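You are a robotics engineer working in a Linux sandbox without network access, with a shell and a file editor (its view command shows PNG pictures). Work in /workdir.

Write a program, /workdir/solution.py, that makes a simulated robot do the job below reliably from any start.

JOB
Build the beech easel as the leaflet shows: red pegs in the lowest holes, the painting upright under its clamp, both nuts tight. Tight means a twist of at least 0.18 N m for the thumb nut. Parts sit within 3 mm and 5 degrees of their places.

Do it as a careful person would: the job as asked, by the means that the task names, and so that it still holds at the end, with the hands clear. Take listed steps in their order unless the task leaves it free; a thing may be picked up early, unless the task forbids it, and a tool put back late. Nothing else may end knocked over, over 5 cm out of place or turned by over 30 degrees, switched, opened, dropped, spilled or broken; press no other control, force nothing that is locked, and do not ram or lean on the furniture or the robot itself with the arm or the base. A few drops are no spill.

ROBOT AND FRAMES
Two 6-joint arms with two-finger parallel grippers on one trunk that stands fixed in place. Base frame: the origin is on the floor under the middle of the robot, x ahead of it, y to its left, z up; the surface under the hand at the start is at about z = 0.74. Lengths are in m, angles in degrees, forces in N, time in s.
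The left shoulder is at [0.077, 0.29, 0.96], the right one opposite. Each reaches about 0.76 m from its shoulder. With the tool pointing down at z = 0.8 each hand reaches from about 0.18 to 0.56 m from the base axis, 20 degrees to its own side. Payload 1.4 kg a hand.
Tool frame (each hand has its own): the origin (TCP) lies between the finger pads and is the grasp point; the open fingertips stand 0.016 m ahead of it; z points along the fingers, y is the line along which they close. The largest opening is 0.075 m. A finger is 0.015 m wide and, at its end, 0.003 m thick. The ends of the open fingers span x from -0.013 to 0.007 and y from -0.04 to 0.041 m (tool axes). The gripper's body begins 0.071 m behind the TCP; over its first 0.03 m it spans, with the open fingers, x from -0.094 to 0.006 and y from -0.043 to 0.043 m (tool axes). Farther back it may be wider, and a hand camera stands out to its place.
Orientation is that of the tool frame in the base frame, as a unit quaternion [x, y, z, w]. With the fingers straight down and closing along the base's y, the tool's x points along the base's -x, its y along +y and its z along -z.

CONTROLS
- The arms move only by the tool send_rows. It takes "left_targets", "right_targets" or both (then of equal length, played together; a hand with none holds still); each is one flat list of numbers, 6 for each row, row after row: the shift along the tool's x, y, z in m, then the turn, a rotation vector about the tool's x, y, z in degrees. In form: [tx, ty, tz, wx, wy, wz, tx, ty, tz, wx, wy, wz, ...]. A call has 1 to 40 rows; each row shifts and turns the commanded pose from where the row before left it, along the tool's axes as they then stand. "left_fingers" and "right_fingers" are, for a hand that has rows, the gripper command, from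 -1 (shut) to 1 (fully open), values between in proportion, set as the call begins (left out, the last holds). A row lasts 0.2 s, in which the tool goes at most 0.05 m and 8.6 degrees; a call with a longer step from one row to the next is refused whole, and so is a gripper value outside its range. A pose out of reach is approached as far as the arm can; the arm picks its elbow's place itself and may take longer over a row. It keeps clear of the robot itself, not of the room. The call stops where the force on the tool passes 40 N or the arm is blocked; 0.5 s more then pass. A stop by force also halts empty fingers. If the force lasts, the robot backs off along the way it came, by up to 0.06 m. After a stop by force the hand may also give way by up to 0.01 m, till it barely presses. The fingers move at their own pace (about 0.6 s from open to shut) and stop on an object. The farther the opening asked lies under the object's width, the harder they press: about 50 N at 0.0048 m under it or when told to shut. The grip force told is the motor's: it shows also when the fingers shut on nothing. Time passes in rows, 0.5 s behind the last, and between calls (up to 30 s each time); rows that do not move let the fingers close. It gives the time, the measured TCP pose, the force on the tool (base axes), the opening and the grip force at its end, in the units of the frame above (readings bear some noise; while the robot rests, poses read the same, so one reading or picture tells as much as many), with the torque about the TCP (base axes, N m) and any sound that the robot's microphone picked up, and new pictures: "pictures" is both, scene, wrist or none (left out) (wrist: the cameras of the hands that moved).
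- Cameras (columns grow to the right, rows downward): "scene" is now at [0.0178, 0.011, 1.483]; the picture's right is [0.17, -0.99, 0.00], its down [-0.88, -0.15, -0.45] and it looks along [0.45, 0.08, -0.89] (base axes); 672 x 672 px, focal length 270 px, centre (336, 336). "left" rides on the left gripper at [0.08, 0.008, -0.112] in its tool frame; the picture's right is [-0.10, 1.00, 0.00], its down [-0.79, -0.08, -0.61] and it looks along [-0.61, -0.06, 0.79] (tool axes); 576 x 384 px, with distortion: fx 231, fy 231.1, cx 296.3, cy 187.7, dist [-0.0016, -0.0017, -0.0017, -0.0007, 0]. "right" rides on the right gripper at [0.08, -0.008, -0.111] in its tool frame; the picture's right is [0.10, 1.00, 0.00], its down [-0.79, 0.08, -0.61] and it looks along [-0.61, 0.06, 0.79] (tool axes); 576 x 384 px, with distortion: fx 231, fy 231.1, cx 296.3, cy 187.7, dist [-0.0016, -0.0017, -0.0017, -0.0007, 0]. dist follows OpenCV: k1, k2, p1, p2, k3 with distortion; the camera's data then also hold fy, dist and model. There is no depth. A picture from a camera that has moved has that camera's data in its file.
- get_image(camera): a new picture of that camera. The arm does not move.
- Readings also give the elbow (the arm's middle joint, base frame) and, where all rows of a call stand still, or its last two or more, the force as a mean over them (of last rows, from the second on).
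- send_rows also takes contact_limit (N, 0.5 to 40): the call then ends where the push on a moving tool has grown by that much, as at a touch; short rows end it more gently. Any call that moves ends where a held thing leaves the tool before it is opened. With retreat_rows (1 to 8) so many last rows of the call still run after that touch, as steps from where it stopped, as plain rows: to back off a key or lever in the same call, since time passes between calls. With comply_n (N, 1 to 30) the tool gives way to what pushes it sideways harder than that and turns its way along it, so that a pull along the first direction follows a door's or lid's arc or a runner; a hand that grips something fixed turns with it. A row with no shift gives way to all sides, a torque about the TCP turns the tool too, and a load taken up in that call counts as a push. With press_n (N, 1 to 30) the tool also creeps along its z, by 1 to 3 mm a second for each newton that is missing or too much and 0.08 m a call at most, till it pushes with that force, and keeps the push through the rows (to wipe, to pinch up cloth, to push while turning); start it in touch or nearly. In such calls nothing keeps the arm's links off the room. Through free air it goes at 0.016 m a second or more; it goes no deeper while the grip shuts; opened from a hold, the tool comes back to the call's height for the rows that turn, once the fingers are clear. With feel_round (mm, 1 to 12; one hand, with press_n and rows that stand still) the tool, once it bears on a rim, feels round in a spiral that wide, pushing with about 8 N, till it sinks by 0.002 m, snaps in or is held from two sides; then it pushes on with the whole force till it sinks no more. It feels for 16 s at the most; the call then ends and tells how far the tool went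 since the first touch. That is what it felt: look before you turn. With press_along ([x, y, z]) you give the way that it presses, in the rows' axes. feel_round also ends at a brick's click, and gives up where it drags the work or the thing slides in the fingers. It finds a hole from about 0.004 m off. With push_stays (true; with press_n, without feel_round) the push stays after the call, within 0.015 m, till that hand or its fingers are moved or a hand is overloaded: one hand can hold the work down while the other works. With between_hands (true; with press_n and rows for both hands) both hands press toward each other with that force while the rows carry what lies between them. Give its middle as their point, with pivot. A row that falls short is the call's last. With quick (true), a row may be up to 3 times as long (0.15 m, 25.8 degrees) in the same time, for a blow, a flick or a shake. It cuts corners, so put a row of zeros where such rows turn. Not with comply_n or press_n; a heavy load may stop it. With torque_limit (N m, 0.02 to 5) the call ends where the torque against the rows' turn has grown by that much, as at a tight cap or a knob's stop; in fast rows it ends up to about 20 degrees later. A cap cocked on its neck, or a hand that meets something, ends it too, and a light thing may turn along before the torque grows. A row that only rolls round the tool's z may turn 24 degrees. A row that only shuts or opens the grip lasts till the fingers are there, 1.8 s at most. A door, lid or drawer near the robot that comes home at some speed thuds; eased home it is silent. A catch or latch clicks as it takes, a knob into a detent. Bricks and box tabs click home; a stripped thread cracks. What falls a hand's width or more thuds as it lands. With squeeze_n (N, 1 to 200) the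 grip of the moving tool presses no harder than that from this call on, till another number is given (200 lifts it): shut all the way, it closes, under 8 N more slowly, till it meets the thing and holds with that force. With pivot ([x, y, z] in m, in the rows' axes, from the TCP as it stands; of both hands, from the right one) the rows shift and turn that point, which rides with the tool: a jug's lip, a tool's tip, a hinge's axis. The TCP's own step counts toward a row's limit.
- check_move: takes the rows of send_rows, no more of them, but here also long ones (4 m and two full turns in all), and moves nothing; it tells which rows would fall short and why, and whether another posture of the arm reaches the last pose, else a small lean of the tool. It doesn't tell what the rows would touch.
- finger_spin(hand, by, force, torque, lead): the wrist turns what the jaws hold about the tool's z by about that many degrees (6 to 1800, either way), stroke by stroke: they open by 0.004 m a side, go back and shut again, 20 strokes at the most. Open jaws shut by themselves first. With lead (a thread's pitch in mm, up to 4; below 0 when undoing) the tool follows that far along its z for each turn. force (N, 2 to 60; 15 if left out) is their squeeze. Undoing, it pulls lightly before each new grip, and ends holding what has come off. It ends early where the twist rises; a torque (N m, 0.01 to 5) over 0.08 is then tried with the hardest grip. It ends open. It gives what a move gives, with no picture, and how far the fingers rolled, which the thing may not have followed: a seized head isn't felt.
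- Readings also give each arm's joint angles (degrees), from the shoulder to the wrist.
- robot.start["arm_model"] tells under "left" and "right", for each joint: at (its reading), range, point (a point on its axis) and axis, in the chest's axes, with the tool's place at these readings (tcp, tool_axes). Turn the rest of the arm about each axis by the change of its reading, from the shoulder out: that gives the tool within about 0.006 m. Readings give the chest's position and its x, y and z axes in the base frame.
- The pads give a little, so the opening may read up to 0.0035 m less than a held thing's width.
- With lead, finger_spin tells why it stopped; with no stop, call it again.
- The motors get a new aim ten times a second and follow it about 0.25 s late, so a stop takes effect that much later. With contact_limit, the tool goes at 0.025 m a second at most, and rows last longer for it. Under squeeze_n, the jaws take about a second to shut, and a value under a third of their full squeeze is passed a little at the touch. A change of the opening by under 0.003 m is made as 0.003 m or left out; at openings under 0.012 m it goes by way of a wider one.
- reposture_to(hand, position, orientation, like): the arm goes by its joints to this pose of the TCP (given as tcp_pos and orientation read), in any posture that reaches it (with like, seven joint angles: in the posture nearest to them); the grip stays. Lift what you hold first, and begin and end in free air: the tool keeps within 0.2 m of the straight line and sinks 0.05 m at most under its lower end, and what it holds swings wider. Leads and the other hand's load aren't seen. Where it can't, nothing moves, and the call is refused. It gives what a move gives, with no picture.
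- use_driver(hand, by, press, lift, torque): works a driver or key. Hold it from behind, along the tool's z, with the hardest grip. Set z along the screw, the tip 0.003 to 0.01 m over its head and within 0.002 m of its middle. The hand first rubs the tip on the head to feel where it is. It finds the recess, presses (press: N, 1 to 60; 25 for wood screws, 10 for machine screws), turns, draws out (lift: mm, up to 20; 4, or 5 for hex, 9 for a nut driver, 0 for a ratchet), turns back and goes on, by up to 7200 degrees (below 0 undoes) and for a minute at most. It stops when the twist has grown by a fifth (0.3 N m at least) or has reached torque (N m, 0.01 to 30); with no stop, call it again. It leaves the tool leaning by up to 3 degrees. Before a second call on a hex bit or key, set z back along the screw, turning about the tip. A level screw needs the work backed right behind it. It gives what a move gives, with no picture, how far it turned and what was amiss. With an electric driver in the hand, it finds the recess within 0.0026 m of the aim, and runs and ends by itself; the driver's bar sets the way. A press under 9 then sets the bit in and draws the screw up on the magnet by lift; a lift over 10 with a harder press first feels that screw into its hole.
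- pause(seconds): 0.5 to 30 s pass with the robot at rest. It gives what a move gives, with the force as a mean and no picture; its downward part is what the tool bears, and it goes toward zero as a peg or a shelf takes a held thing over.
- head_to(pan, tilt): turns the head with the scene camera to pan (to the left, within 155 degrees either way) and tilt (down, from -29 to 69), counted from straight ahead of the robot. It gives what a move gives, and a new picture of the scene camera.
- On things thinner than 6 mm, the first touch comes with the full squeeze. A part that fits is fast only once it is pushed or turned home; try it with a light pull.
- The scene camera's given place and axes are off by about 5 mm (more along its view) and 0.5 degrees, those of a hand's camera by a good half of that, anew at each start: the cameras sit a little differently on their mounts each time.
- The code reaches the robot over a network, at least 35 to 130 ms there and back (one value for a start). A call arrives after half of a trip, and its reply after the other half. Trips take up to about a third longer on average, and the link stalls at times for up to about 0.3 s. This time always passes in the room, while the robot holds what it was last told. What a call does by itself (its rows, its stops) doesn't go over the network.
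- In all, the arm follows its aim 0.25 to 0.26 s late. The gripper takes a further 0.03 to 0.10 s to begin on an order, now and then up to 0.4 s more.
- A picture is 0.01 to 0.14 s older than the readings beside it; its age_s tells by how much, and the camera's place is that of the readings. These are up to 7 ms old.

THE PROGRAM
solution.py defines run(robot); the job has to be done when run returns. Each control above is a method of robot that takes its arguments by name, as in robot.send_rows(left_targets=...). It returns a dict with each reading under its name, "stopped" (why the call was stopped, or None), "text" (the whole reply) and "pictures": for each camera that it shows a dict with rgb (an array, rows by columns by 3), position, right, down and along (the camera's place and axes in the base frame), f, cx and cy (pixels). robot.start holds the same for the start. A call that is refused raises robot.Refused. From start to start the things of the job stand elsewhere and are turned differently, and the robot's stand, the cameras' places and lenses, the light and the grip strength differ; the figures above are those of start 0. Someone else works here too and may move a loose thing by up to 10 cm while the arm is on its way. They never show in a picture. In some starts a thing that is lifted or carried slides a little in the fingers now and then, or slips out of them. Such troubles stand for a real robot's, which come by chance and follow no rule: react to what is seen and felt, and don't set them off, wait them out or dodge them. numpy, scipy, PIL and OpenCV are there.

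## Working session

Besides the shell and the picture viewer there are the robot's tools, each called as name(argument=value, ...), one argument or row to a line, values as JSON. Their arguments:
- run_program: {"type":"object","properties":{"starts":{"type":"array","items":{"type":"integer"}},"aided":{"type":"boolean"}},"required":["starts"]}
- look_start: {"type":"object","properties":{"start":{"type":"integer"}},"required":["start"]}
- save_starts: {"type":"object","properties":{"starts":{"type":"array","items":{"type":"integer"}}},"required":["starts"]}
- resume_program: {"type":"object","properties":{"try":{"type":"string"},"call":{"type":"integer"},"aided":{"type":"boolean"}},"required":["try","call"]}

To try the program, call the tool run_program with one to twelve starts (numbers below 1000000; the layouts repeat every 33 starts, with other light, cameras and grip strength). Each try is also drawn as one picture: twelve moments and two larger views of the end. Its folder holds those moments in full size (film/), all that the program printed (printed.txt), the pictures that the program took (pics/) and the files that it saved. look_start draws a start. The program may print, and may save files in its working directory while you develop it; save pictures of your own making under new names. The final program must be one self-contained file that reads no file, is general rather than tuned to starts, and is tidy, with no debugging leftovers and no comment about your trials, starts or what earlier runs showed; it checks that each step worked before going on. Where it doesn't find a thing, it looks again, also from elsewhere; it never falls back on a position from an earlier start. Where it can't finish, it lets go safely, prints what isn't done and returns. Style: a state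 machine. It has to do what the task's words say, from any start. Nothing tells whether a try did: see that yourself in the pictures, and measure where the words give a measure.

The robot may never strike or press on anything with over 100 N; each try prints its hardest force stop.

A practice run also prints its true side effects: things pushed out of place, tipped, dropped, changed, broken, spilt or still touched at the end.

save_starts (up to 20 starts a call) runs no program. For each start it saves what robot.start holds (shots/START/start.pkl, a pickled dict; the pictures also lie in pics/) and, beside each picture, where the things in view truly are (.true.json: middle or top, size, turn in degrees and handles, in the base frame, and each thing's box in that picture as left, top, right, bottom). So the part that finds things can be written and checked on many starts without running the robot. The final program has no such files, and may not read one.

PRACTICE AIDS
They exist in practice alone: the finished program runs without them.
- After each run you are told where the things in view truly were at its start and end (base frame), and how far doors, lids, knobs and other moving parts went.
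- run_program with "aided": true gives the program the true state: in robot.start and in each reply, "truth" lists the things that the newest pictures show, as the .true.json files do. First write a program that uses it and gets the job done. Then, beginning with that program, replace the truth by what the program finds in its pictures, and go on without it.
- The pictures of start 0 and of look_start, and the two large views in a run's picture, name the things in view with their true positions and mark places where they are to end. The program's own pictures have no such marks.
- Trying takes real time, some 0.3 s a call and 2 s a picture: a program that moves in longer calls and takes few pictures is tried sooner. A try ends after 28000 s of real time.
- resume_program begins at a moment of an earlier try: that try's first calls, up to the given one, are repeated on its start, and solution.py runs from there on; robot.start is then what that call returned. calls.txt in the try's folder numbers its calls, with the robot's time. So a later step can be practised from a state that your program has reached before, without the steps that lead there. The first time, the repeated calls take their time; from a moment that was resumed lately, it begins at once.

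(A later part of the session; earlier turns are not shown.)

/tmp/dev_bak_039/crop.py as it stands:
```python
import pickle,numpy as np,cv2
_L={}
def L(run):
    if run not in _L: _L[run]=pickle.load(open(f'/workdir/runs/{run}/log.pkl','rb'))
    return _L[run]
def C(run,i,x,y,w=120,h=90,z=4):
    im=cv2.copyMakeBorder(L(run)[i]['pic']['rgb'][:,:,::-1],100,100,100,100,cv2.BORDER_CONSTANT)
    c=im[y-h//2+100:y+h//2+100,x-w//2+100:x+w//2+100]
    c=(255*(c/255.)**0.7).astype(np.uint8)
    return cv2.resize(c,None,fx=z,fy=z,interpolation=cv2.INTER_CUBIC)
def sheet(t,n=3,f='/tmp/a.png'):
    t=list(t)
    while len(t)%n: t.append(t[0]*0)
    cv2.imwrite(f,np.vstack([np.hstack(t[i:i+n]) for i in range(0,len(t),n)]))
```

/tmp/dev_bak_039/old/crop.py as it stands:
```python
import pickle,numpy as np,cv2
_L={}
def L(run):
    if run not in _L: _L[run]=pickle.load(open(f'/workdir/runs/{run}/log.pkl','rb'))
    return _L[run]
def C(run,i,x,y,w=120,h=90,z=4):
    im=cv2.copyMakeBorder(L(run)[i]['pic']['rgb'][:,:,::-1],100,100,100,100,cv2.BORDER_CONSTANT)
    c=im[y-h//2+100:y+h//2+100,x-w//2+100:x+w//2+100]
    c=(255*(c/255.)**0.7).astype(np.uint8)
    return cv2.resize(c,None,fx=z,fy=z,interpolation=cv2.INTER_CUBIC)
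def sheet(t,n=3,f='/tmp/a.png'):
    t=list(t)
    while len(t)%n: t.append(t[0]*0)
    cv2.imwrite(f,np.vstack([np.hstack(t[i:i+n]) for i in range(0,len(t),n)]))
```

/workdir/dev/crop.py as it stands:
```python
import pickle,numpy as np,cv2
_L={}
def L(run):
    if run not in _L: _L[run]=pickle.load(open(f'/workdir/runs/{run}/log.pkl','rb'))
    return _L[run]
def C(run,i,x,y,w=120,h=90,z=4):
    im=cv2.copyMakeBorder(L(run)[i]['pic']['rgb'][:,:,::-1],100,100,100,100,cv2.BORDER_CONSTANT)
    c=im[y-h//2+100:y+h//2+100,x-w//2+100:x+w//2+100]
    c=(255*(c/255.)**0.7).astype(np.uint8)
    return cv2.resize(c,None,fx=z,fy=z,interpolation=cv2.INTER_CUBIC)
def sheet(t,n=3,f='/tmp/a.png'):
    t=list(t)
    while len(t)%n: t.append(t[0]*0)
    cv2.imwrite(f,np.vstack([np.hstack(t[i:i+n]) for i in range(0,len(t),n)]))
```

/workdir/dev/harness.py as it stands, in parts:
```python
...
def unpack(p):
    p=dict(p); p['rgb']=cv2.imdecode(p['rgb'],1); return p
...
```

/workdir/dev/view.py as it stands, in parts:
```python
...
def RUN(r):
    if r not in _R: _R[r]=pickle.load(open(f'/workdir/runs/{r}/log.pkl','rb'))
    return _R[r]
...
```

```bash
cd /workdir; sed -n 1,71p dev/e3.py | cut -c1-220; for r in 015 016 017 018 019 020 021; do echo == $r; grep -i -B1 -A1 "sank\|felt\|sink\|spiral\|went" runs/${r}_start0/printed.txt | cut -c1-300 | head -14; done
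```

```text
class X(Aided):
    def before(self,distance):
        move=self.move; kind=move.part.kind
        return self.holding_at(self.planner.easel() @ at(-kind.way_in * (kind.entry + distance)) @ move.target)
    def offer(self):
        move, hand, kind = self.move, self.move.hand, self.move.part.kind; before=self.before
        self.reach(hand, before(HOVER), [lambda T: shift(z=0.025) @ T, lambda T: shift(z=0.012) @ T])
        return self.align
    def align(self):
        move, hand, kind = self.move, self.move.hand, self.move.part.kind; before=self.before
        self.arms.rebase(hand)
        self.look(self.arms.glide(hand, before(HOVER), stride=0.01, pictures='wrist'), hand)
        self.arms.settle(hand, before(0.004), within(self.planner.easel(), 0.5 + 2.0 * np.abs(kind.way_in), (1, 1, 0.5)), self.mouth(),tries=6)
        return self.insert
    def err(self):
        move=self.move; T=self.target(); m=at(move.part.kind.mouth); E=at(np.zeros(3),move.target[:3,:3])
        t=twist(T@m,move.part.pose()@m); R=move.target[:3,:3]
        return np.r_[R@t[:3],R@t[3:]]
    def tell(self,what,r=None):
        hand=self.move.hand
        print('  ',what,vec(self.err()),'' if r is None else (r[hand+'_wrist_force'],r[hand+'_grasp_force'],r['time_s']))
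    def truths(self,r,*names):
        print('   T',[(t['name'][-6:],t['centre'],t['yaw'],t['tilt']) for t in r['truth'] if any(n in t['name'] for n in names) and norm(np.array(t['centre'][:2])-self.planner.easel()[:2,3])<0.16])
    def way(self): return (self.world.tools[self.move.hand].pose()[:3,:3].T@self.planner.easel()[:3,:3]@self.move.part.kind.way_in).tolist()
    def feel(self,n=10,w=4):
        hand=self.move.hand
        r=self.arms.call('send_rows',**{hand+'_targets':[0.0]*6*5},press_n=n,feel_round=w,press_along=self.way(),pictures='wrist')
        self.arms.aim[hand]=self.arms.readings(hand)
        self.tell('felt',r); self.look(r,hand); self.tell('seen'); return r
    def seated(self):
        move=self.move; move.part.fix(self.world.sill, move.target, spread(0.5, 1.0)); move.part.seat = move.seat
        return self.release
    def poise(self,gap=0.003,offset=(0,0,0),tilt=SAME,tries=10):
        move,hand,A=self.move,self.move.hand,self.arms; kind=move.part.kind; E=self.planner.easel()
        way=E[:3,:3]@kind.way_in; J=A.levers(hand,self.mouth()); along=way@J[:3]
        j=np.argmax(np.abs(along)/norm(J[:3].T)*[1,1,1,1,1,0]); self.step1=np.eye(6)[j]/along[j]; d=J@self.step1
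        rim=E@at(np.array(offset)*MM-kind.way_in*self.rim)@about(apply(move.target,kind.mouth),tilt)@move.target
        pose=fk(hand,ik(hand,self.holding_at(rim))-self.step1*gap)
        W=np.vstack([within(E,0.2,(1,1,0.5))@(np.eye(6)-np.outer(d,np.r_[way,0,0,0])),np.r_[way,0,0,0]/0.0012])
        A.settle(hand,pose,W,self.mouth(),tries=tries); self.d=d
        return j
    def height(self): return -self.err()[:3]@self.move.part.kind.way_in
    def plunge(self,depth=0.002,**k):
        hand,A=self.move.hand,self.arms; q=self.world.tools[hand].angles(); go=self.height()-self.rim+depth
        return A.follow(hand,q+self.step1*np.linspace(0,go,4)[1:,None],learn=False,**k)

    def stance(self,P,offset,tilt=(0,0,0)):
        move=self.move; P=apply(move.target,np.array(P)*MM)
        return self.holding_at(self.E0@at(np.array(offset)*MM)@about(P,twisted(np.r_[0,0,0,np.radians(tilt)]))@move.target)
    def where(self,P,E=None):
        move=self.move; T=inv(self.E0 if E is None else E)@move.part.pose(); P=np.array(P)*MM
        return (apply(T,P)-apply(move.target,P))/MM, np.degrees(Rotation.from_matrix((T@inv(move.target))[:3,:3]).as_rotvec())
    def go(self,P,*ways,stride=0.002,pictures='none',name='',**k):
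        hand=self.move.hand
        r=self.arms.glide(hand,*[self.stance(P,*w) for w in ways],stride=stride,pictures=pictures,**{'learn':False,**k})
        o,t=self.where(P); print('  #%d'%self.arms.robot.n,name,'aim',ways[-1],'at',o.round(1),t.round(1),'F',r[hand+'_wrist_force'])
        if pictures!='none':
            self.look(r,hand); o,t=self.where(P,self.planner.easel()); print('     seen',o.round(1),t.round(1),'base moved',vec(twist(self.E0,self.planner.easel())))
        return r
    KJ=np.array([50,60,80,20,10,10.])
    def lean(self,P,*ways,rows=3,pictures='none',name='',**k):
        """ways: (offset, tilt, force)"""
        hand,A=self.move.hand,self.arms; tool=self.world.tools[hand]
        J=A.levers(hand,apply(self.move.part.pose(),np.array(P)*MM))/math.radians(1)
        qs=[tool.angles()]+[ik(hand,self.stance(P,o,t))+np.degrees(J[:3].T@self.E0[:3,:3]@np.array(F,float)/self.KJ) for o,t,F in ways]
        way=np.vstack([np.linspace(a,b,max(rows,int(np.abs(b-a).max()/0.8))+1)[1:] for a,b in zip(qs,qs[1:])])
        r=A.follow(hand,way,pictures=pictures,**{'learn':False,**k})
        o,t=self.where(P); print('  #%d'%self.arms.robot.n,name,'aim',*ways[-1],'at',o.round(1),t.round(1),'F',(self.E0[:3,:3].T@r[hand+'_wrist_force']).round(1))
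        if pictures!='none':
            self.look(r,hand); o,t=self.where(P,self.planner.easel()); print('     seen',o.round(1),t.round(1),'base moved',vec(twist(self.E0,self.planner.easel())))
        return r
== 015
== 016
== 017
== 018
  before [-1.  -0.9 29.6] mm [-0.2  0.4  0.1] deg
  #93 the right tool went since the first touch: [0.0018, 0.0007, -0.0065] | stopped in row 5 (right hand): it sank and bears again, or is held from two sides; the commanded pose is now the measured one
  after [ 4.8 -6.3  7.3] mm [-0.4 -0.4  0.1] deg 254.0 [-0.7, -0.2, 1.9]
== 019
   T [('l sill', [0.301, 0.16, 0.754], 90.0, 0), ('l foot', [0.356, 0.107, 0.783], 90.0, 1)]
  #90 the right tool went since the first touch: [-0.0037, -0.0002, -0.0098] | stopped in row 5 (right hand): it sank and bears again, or is held from two sides; the commanded pose is now the measured one
   felt [ 2.5  3.5 20.1] mm [ 3.1 -2.  -0.1] deg ([0.9, 1.6, 1.0], 39.7, 253.4)
  look#90 sill:0.29 foot:0.92 sill[ 6.5  0.7 -2.9] foot[ 2.7 -0.7 -0. ]
== 020
== 021
```

```bash
cd /workdir; du -sh runs runs/039_start5/log.pkl runs/039_start5/pics runs/040_start7/log.pkl; df -h /workdir | tail -1; ls runs/040_start7 runs/040_start7/pics | head -20; cat runs/040_start7/pics/$(ls runs/040_start7/pics | grep json | sed -n 30p) | cut -c1-600; cd dev; python3 - <<'E'
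from view import *
for r in ['040_start7','040_start9']:
    R=RUN(r); out=[]
    for n,name,kw,rep in R['log']:
        S=[t for t in rep.get('truth') or [] if t['name']=='easel sill']
        if S and n>90:
            s='%s %s t%s'%(np.round(np.array(S[0]['centre'][:2])*1000).astype(int),S[0]['yaw'],S[0].get('tilt'))
            if not out or out[-1][1]!=s: out.append((n,s))
    print(r,out)
E
```

```text
5.7G	runs
/dev/vda        252G  7.3G   74G   9% /
runs/040_start7:
calls.txt
film
film.png
log.pkl
pics
printed.txt
solution.py

runs/040_start7/pics:
000_left.json
000_left.png
000_right.json
000_right.png
000_scene.json
000_scene.png
006_scene.json
006_scene.png
007_right.json
007_right.png
{"position": [0.4725, -0.3951, 0.953], "right": [-0.9458, 0.3228, 0.0374], "down": [0.2798, 0.75, 0.5994], "along": [0.1654, 0.5774, -0.7996], "f": 231.0, "cx": 296.3, "cy": 187.7, "fy": 231.1, "dist": [-0.0016, -0.0017, -0.0017, -0.0007, 0], "model": "radial", "age_s": 0.027}
040_start7 [(91, '[312 -67] 69.0 t0'), (94, '[312 -67] 70.0 t0'), (98, '[312 -67] 69.0 t0'), (100, '[312 -67] 70.0 t0'), (107, '[312 -66] 70.0 t0'), (126, '[313 -65] 70.0 t0'), (128, '[313 -66] 70.0 t0'), (129, '[313 -65] 70.0 t0'), (130, '[313 -66] 70.0 t0'), (135, '[313 -65] 70.0 t0'), (223, '[314 -63] 70.0 t0'), (224, '[315 -62] 70.0 t0'), (225, '[316 -60] 71.0 t0'), (241, '[316 -59] 71.0 t0'), (257, '[317 -58] 71.0 t0'), (266, '[317 -57] 71.0 t0'), (275, '[318 -57] 71.0 t0')]
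040_start9 [(91, '[ 264 -120] -100.0 t0'), (123, '[ 265 -119] -100.0 t0'), (126, '[ 265 -118] -100.0 t0'), (145, '[ 265 -118] -99.0 t0'), (177, '[ 265 -117] -99.0 t0'), (231, '[ 266 -117] -99.0 t0')]
```

```bash
cd /workdir/dev; cat world.py; sed -n 1,193p belief.py; cat dbg.py; ls -la ../runs/039_start5/log.pkl
```

```text
# ---------------------------------------------------------------- the world as believed

CELL = 0.0025
MAP = np.stack(np.broadcast_arrays(np.arange(0.1, 1.0, CELL)[:, None], np.arange(-0.8, 0.8, CELL), TABLE_Z), -1)


def read_pose(reply, hand):
    return at(reply[hand + '_tcp_pos'], Rotation.from_quat(reply[hand + '_orientation']).as_matrix())


def read_angles(reply, hand):
    """The six joint readings, with their rounding evened out by the read pose."""
    q = np.array(reply[hand + '_joint angles'])[[0, 1, 3, 4, 5, 6]]
    T, J = fk(hand, q), joint_twists(hand, q)
    J = np.vstack([T[:3, :3].T @ (J[:3] + np.cross(J[3:].T, T[:3, 3]).T), T[:3, :3].T @ J[3:]])
    weight = np.repeat([3.5, 0.9], 3)
    wanted = np.r_[twist(T, read_pose(reply, hand)) * weight, np.zeros(6)]
    return q + np.degrees(np.linalg.lstsq(np.vstack([J * weight[:, None], np.eye(6)]), wanted, rcond=None)[0])


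class Part(Frame):
    """One part: loose on the table, in a hand or built in, once it has been found."""

    def __init__(self, belief, kind):
        super().__init__(belief)
        self.kind, self.found, self.seat, self.moves, self.upset = kind, False, None, 0, False

    def lay(self, T, doubt):
        self.found, self.seat = True, None
        self.fix(None, T, doubt, apply(T, self.kind.shape.middle))

    def middle(self):
        return apply(self.pose(), self.kind.shape.middle)

    def play(self):
        """How far the part may be shifted unnoticed: in the fingers, on the table or in its seat."""
        if isinstance(self.parent, Tool):
            return spread((3, self.kind.give, 3), (self.kind.give, 5, self.kind.give))
        return spread(1.5, 2) if self.parent else on_table(5, 0 if self.kind.round else 3)

    def loose(self):
        return self.found and self.seat is None and self.parent is None

    def lose(self):
        """Notes that the part has got away, and may have tumbled."""
        self.lay(self.pose(), on_table(20, 20))
        self.found, self.upset = False, True


class World:
    def __init__(self, start):
        self.belief = Belief()
        self.tools = {hand: Tool(self.belief, hand, read_angles(start, hand)) for hand in HANDS}
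        self.opening = {hand: start[hand + '_opening'] for hand in HANDS}
        self.cameras = {'scene': Frame(self.belief)}
        for hand in HANDS:
            mount = inv(read_pose(start, hand)) @ Picture(start['pictures'][hand]).read_pose
            self.cameras[hand] = Frame(self.belief).fix(self.tools[hand], mount, spread(2.2, 0.3))
        self.parts = [Part(self.belief, kind) for kind in KINDS.values() for _ in kind.seats]
        self.sill = self.parts[0]
        self.furniture, self.support = Obstacles(), {}
        self.table = np.minimum(0.15 - np.abs(MAP[..., 0] - 0.48), 0.45 - np.abs(MAP[..., 1]))

    def table_room(self, points):
        """How far points lie within the edges of the table's free top."""
        cells = np.clip(np.rint((points - MAP[0, 0])[..., :2] / CELL), 0, np.subtract(self.table.shape, 1)).astype(int)
        return self.table[cells[..., 0], cells[..., 1]]

    def read(self, reply):
        for hand in HANDS:
            self.tools[hand].moved(read_angles(reply, hand))
            self.opening[hand] = reply[hand + '_opening']

    def aim_head(self, picture):
        self.cameras['scene'].fix(None, picture.read_pose, spread(5, 0.5))

    def jolt(self, drift):
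        """Notes that the easel has been dragged by about so much, and that its joints may have given."""
        drift = drift * [1, 1, 0]
        self.sill.nominal, self.sill.pivot = at(drift) @ self.sill.nominal, self.sill.pivot + drift
        self.sill.stir(on_table(2, 1.2))
        for part in self.parts[1:]:
            if part.seat is not None:
                self.belief.fade(part.slots, 0.7, 0.7 * part.kind.play)

    def swivel(self, point, degrees):
        """Notes that the easel may have turned by about so much round an upright axis through a point."""
        turn = np.zeros(len(self.belief.mean))
        turn[self.sill.slots] = np.r_[np.cross(UP, self.sill.pose()[:3, 3] - point), UP] * math.radians(degrees)
        self.belief.covariance = self.belief.covariance + np.outer(turn, turn)
        self.jolt(np.zeros(3))

    def free(self, part):
        """Whether a part lies by itself, so that someone may have moved it."""
        return part.loose() or part is self.sill and part.parent is None and all(p.seat is None for p in self.parts[1:])

    def held(self, hand):
        return next((part for part in self.parts if part.found and part.parent is self.tools[hand]), None)

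    def scenery(self):
        things = [(TABLE, shift(z=TABLE_Z), None)]
        things += [(part.kind.shape, part.pose(), part) for part in self.parts if part.found]
        for hand, tool in self.tools.items():
            T, pad = tool.pose(), shift(y=self.opening[hand] / 2)
            things += [(FINGER, T @ pad, tool), (FINGER, T @ MIRROR @ pad, tool), (PALM, T, None)]
        return things

    def fit(self, picture, camera, chosen, loosened=()):
        """Fits the chosen frames, allowing that some (frame, times its play) have been shifted."""
        covariance = self.belief.covariance
        for frame, scale in loosened:
            frame.stir(scale * frame.play())
        fit = Fit(picture, self.cameras[camera], self.scenery, chosen)
        self.belief.covariance = covariance
        return fit

    def look(self, picture, camera):
        """Learns from a picture; gives, for each part in view, the share of its edges that were found."""
        chosen = [part for part in self.parts if part.found]
        fit, loosened = self.fit(picture, camera, chosen), []
        if camera in HANDS and fit.total() < 0.65 * sum(fit.seen.values()):
            other = self.fit(picture, camera, chosen, [(self.tools[camera], 1)])
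            if other.total() > 1.2 * fit.total() + 3:
                fit, loosened = other, [(self.tools[camera], 1)]
        edge_on = [part for part in chosen if part.kind.name == 'painting' and part.parent is self.cameras[camera].parent is not None]
        for part, scale in itertools.product([part for part in chosen if part not in edge_on], (1, 3.5)):
            watched = scale == 1 and (part.parent and part.seat is None or part is self.sill)
            if fit.seen[part] > 8 and fit.support[part] < (0.93 if watched else 0.5 if scale == 1 or not part.loose() else 0):
                other = self.fit(picture, camera, chosen, loosened + [(part, scale)])
                gain = other.total() - fit.total() - 0.5 * max(other.surprise() - fit.surprise(), 0)
                if gain > 2 + 0.04 * scale * fit.seen[part] and other.support[part] > 0.4:
                    fit, loosened = other, loosened + [(part, scale)]
        support = {part: fit.support[part] for part in chosen if fit.seen[part] > 8}
        if min(support.values(), default=1) < 0.25:
            fit = self.fit(picture, camera, [part for part in chosen if support.get(part, 1) >= 0.25], loosened)
        fit.accept()
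        self.support = support
        return support

# ---------------------------------------------------------------- what is known, and how well
# One Kalman filter holds the errors of the joint readings, the cameras' mounts and the parts' poses.

def spread(shift_mm, turn_degrees):
    return np.r_[np.ones(3) * shift_mm * MM, np.radians(np.ones(3) * turn_degrees)]


def on_table(shift_mm, turn_degrees):
    return spread((shift_mm, shift_mm, 0.05), (0.05, 0.05, turn_degrees))


class Belief:
    def __init__(self):
        self.mean, self.covariance = np.zeros(0), np.zeros((0, 0))

    def grow(self, n):
        self.mean, self.covariance = np.pad(self.mean, (0, n)), np.pad(self.covariance, (0, n))
        return np.arange(len(self.mean) - n, len(self.mean))

    def fade(self, slots, keep, noise):
        """Keeps a share of what is known of some numbers and adds noise to them."""
        scale = np.ones(len(self.mean))
        scale[slots] = keep
        self.mean = self.mean * scale
        self.covariance = self.covariance * np.outer(scale, scale)
        self.covariance[slots, slots] += np.square(noise)

    def root(self):
        values, vectors = np.linalg.eigh(self.covariance)
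        return vectors * np.sqrt(np.maximum(values, 0))


class Frame:
    """A pose within a parent frame (or in the base frame), uncertain by a twist about a pivot."""

    def __init__(self, belief):
        self.belief, self.slots = belief, belief.grow(6)
        self.parent, self.nominal, self.pivot, self.spread = None, SAME, np.zeros(3), np.zeros(6)

    def fix(self, parent, nominal, doubt, pivot=None):
        self.parent, self.nominal, self.spread = parent, nominal, doubt
        self.pivot = nominal[:3, 3] if pivot is None else pivot
        self.belief.fade(self.slots, 0, doubt)
        return self

    def stir(self, doubt):
        self.belief.fade(self.slots, 1, doubt)

    def local(self):
        return about(self.pivot, twisted(self.belief.mean[self.slots])) @ self.nominal

    def pose(self):
        return self.parent.pose() @ self.local() if self.parent else self.local()

    def jacobian(self):
        """How each number of the state moves this frame, as twists about the base's origin."""
        J = self.parent.jacobian() if self.parent else np.zeros((6, len(self.belief.mean)))
        T = self.parent.pose() if self.parent else SAME
        axes, pivot = T[:3, :3], apply(T, self.pivot + self.belief.mean[self.slots[:3]])
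        J[:, self.slots] = np.block([[axes, np.cross(pivot, axes.T).T], [np.zeros((3, 3)), axes]])
        return J


class Tool:
    """A hand's true frame: its joint readings are off by a steady part and by one that changes as it moves."""
    STEADY = np.radians([1.7, 1.8, 1.8, 1.8, 1.8, 1.8])
    CHANGING = np.radians([0.25, 0.25, 0.3, 0.35, 0.35, 0.4])

    def __init__(self, belief, hand, readings):
        self.belief, self.hand, self.readings = belief, hand, readings
        self.steady, self.changing = belief.grow(6), belief.grow(6)
        belief.fade(self.steady, 0, self.STEADY)
        belief.fade(self.changing, 0, self.CHANGING)

    def moved(self, readings):
        keep = math.exp(-max(norm(readings - self.readings) - 0.1, 0) / 25)
        self.belief.fade(self.changing, keep, self.CHANGING * math.sqrt(1 - keep * keep))
        self.readings = readings

    def play(self):
        return 0.6 * self.STEADY

    def stir(self, doubt):
        self.belief.fade(self.steady, 1, doubt)

    def offset(self):
        return np.degrees(self.belief.mean[self.steady] + self.belief.mean[self.changing])

    def angles(self):
        return self.readings + self.offset()

    def pose(self):
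        return fk(self.hand, self.angles())

    def jacobian(self):
        J = np.zeros((6, len(self.belief.mean)))
        J[:, self.steady] = J[:, self.changing] = joint_twists(self.hand, self.angles())
        return J


class Fit:
    """Moves the state so that the edges of some things fall on the edges in a picture.

    The scenery is a function that gives all things as (shape, pose, frame); the chosen frames are fitted.
    """

    def __init__(self, picture, camera, scenery, chosen):
        self.picture, self.camera, self.scenery, self.chosen = picture, camera, scenery, chosen
        self.belief = belief = camera.belief
        prior, root = belief.mean, belief.root()
        self.step, self.information, doubt = np.zeros(len(prior)), np.eye(len(prior)), None
        for _ in range(6):
            edges, rows = self.edges(7.0 if doubt is None or doubt > 3 else 4.0)
            if len(rows) < 5:
                break
            rows = rows @ root
            now = float(np.percentile(norm(rows), 85))
            doubt = now if doubt is None else min(now, doubt)
            moved = self.improve(edges, rows, doubt, doubt / now)
            belief.mean = prior + root @ self.step
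            if doubt < 1.0 and moved < 0.6:
                break
            doubt = max(doubt / 3, min(moved / 4, doubt * 0.9))
        self.mean, self.covariance = belief.mean, root @ np.linalg.solve(self.information, root.T)
        self.seen, self.support = self.judge()
        belief.mean = prior

    def edges(self, spacing):
        things = self.scenery()
        wanted = [k for k, thing in enumerate(things) if thing[2] in self.chosen]
        edges = Edges(self.picture, self.camera.pose(), [thing[:2] for thing in things], wanted, spacing)
        self.owners = [thing[2] for thing in things]
        rows, own = np.zeros((len(edges.point), len(self.belief.mean))), self.camera.jacobian()
        for k in np.unique(edges.thing):
            its = edges.thing == k
            gain = edges.gain[its]
            rows[its] = np.c_[gain, np.cross(edges.point[its], gain)] @ (things[k][2].jacobian() - own)
        return edges, rows

    def improve(self, edges, rows, doubt, share):
        """One round: a sampled search where the doubt (pixels) is large, then weighted least squares."""
        reach, width = int(np.clip(3 * doubt + 3, 4, 48)), float(np.clip(doubt / 3, 0.9, 5.0))
        edges.search(reach)
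        change = self.sample(edges, rows, reach, width, share) if doubt > 1.5 else np.zeros(len(self.step))
        _, edge, count = np.unique(edges.edge, return_inverse=True, return_counts=True)
        bias = 0.15 ** 2 + (0.12 * MM * norm(edges.gain)) ** 2
        for width in (width * 1.3, width, width, width):
            found, sure = edges.match(rows @ change, width)
            weight = sure / ((0.45 * width) ** 2 + count[edge] * (bias + (0.25 * (width - 0.9)) ** 2))
            self.information = np.eye(len(change)) + (rows.T * weight) @ rows
            change = np.linalg.solve(self.information, (rows.T * weight) @ found - self.step)
        self.step = self.step + change
        return float(np.percentile(np.abs(rows @ change), 90))

    def sample(self, edges, rows, reach, width, share):
        values, vectors = np.linalg.eigh(rows.T @ rows / len(rows))
        modes = vectors[:, -int(np.clip((np.sqrt(np.abs(values)) * share > 0.25 * width).sum(), 1, 6)):]
        moves = (rows @ modes)[::len(rows) // 500 + 1].astype(np.float32)
        grid = np.arange(-2 * reach, 2 * reach + 1) / 2
        like = (edges.score[..., None] * np.exp(-0.5 * ((edges.place[..., None] - grid) / width) ** 2)).max(1)
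        like = like[::len(rows) // 500 + 1]
        random = np.random.default_rng(0)
        mean, covariance = np.zeros(modes.shape[1]), np.eye(modes.shape[1]) * share ** 2 * 1.3
        for _ in range(4):
            tried = np.vstack([mean, random.multivariate_normal(mean, covariance, 700)]).astype(np.float32)
            index = np.clip(np.rint(2 * tried @ moves.T).astype(int) + 2 * reach, 0, 4 * reach)
            score = like[np.arange(len(like)), index].mean(1) - 0.004 * ((tried + self.step @ modes) ** 2).sum(1)
            best = tried[np.argsort(-score)[:20]]
            mean, covariance = best[0], np.atleast_2d(np.cov(best.T)) * 1.2 + 1e-9 * np.eye(len(mean))
        return modes @ mean

    def judge(self):
        """For each chosen frame: how many edge points should show, and what share of them does."""
        edges, _ = self.edges(4.0)
        sure = edges.search(3).match(np.zeros(len(edges.point)), 1.0)[1]
        seen, support = {}, {}
        for frame in self.chosen:
            its = np.isin(edges.thing, [k for k, owner in enumerate(self.owners) if owner is frame])
            seen[frame] = float(edges.plain[its].sum())
            support[frame] = float(sure[its] @ edges.plain[its] / (seen[frame] + 1e-9))
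        self.final = edges
        return seen, support

    def total(self):
        return sum(self.support[frame] * self.seen[frame] for frame in self.chosen)

    def surprise(self):
        return float(self.step @ self.step)

    def accept(self):
        self.belief.mean, self.belief.covariance = self.mean, self.covariance

NAME={'easel sill':'sill','easel foot':'foot','dipper rail':'dipper rail','dipper cup':'cup','easel upright':'upright','ledge peg':'peg','easel ledge':'ledge','small canvas painting':'painting','canvas clamp':'clamp','head rail':'head rail','thumb nut':'nut'}
def true_poses(truth):
    out=[]
    for t in truth:
        if t['name'] in NAME:
            k=KINDS[NAME[t['name']]]; R=rz(t['yaw'])@k.rest
            out.append((k,at(np.array(t['centre'])-R[:3,:3]@k.shape.middle)@R))
    return out
def from_truth(world,truth,noise=0):
    rng=np.random.default_rng(1)
    for k,T in true_poses(truth):
        p=next(p for p in world.parts if p.kind is k and not p.found)
        if noise: T=shift(*rng.normal(0,noise*MM,2))@about(T[:3,3],rz(rng.normal(0,noise/2)))@T
        p.lay(T,on_table(max(noise,0.5),max(noise/2,0.5) if k.name not in('nut','cup') else 0.01))
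def overlay(fit,z=2,box=None):
    pic,E=fit.picture,fit.final
    x0,y0,x1,y1=box or (0,0,pic.width,pic.height)
    im=cv2.resize((255*(pic.rgb[y0:y1,x0:x1,::-1]/255)**0.8).astype(np.uint8),None,fx=z,fy=z,interpolation=cv2.INTER_CUBIC)
    t,s=E.match(np.zeros(len(E.pixel)),1.0)
    for p,w in zip(E.pixel-[x0,y0],s):
        cv2.circle(im,tuple((((p+0.5)*z-0.5)*16).astype(int)),14,(0,255,0) if w>0.3 else (0,0,255),-1,cv2.LINE_AA,4)
    return im
-rw-r--r-- 1 agent agent 351664337 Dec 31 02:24 ../runs/039_start5/log.pkl
```

```bash
cd /workdir/dev; cat show.sh; cat /tmp/v.py; cat /tmp/c4.py; cp /tmp/v.py /tmp/c4.py /workdir/dev/old/ 2>/dev/null; python3 - <<'E'
from view import *
R=RUN('040_start7'); n,cam,st,pic,truth=R['looks'][40]; print(n,cam,len(st),{k:v for k,v in pic.items() if k!='rgb'})
import json; print(json.load(open(f'/workdir/runs/040_start7/pics/{n:03d}_{cam}.json')))
print((cv2.imread(f'/workdir/runs/040_start7/pics/{n:03d}_{cam}.png')[:,:,::-1]==unpack(pic)['rgb']).all())
E
ls ../runs/040_start7/pics | tail -4; ls ../runs/039_start5/pics | tail -3
```

```text
#!/bin/bash
# show.sh RUN FROM [N]
awk -v n=$2 '{ if (!f && match($0,/^#[0-9]+/) && substr($0,2,RLENGTH-1)+0>=n) f=1 } f' /workdir/runs/$1/printed.txt | grep -v -E "^#.*(choose|take|release|approach|align|insert| seat .* seat)" | sed -e 's/ pain:0\.[0-9]*//' | cut -c1-170 | head -${3:-100}
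import sys; sys.path.insert(0,'/workdir/dev')
from view import *
# v.py RUN n[:raw] ... : crops round the joint of the held part
r=sys.argv[1]; ims=[]
for a in sys.argv[2:]:
    a=a.split(':'); n=int(a[0]); b,cam,pic,truth=looked(r,n); m=b.move; P=Picture(pic); k=m.part.kind
    p=b.point(k.mouth/MM) if m.seat is not None else m.part.middle()
    if 'c' in a and b.route: p=b.point(b.route[0].corner)
    if 'm' in a: p=m.part.middle()
    c=apply(inv(b.world.cameras[cam].pose()),p); px=P.project(c[None])[0].astype(int)
    size=[float(x) for x in a[1:] if x[0].isdigit()]; s=int((size[0] if size else 50)*MM*231/norm(c))
    x0,y0=np.clip(px[0]-s,0,P.width-2*s),np.clip(px[1]-s*3//4,0,P.height-2*(s*3//4))
    x0,y0=max(x0,0),max(y0,0)
    ims.append(cv2.resize(show(r,n,600/(2*s),(x0,y0,min(x0+2*s,P.width),min(y0+2*(s*3//4),P.height)),raw='o' not in a),(600,450)))
sheet(ims,min(len(ims),2))
import sys; sys.path.insert(0,'/workdir/dev')
from view import *
r=sys.argv[1]
for n in map(int,sys.argv[2:]):
    b,cam,pic,truth=looked(r,n); w=b.world; P=Picture(pic); w.look(P,cam); m=b.move; p=m.part
    E=truth_errors(w,truth); t=[t for q,d,t in E if q is p][0]
    T=p.pose(); tool=w.tools[m.hand].pose()
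    print(n,cam,'true',t['centre'],t['yaw'],t['tilt'],'bel',(p.middle()*1000).round(1),'axis',np.degrees(np.arcsin(T[2,:3])).round(1),heading(T[:3,1]).round(1),'sd',(np.sqrt(np.diag(w.belief.covariance)[p.slots])*np.repeat([1000,57.3],3)).round(1))
    print('     ',[(q.kind.name[:4],d.round(1).tolist(),t['tilt']) for q,d,t in E if q.seat is not None and q.kind.name in('sill','upright')])
print(m.grasp.poses.round(3), np.degrees(np.arccos(-tool[2,2])))
99 left 291960 {'position': array([0.397, 0.133, 0.841]), 'right': array([ 0.706, -0.447,  0.55 ]), 'down': array([-0.426,  0.353,  0.833]), 'along': array([-0.566, -0.822,  0.059]), 'f': 231.0, 'cx': 296.3, 'cy': 187.7, 'fy': 231.1, 'dist': array([-0.002, -0.002, -0.002, -0.001,  0.   ]), 'model': 'radial', 'age_s': 0.032}
333_left.json
333_left.png
334_scene.json
334_scene.png
993_right.png
994_left.json
994_left.pngTraceback (most recent call last):
  File "<stdin>", line 3, in <module>
FileNotFoundError: [Errno 2] No such file or directory: '/workdir/runs/040_start7/pics/099_left.json'
```

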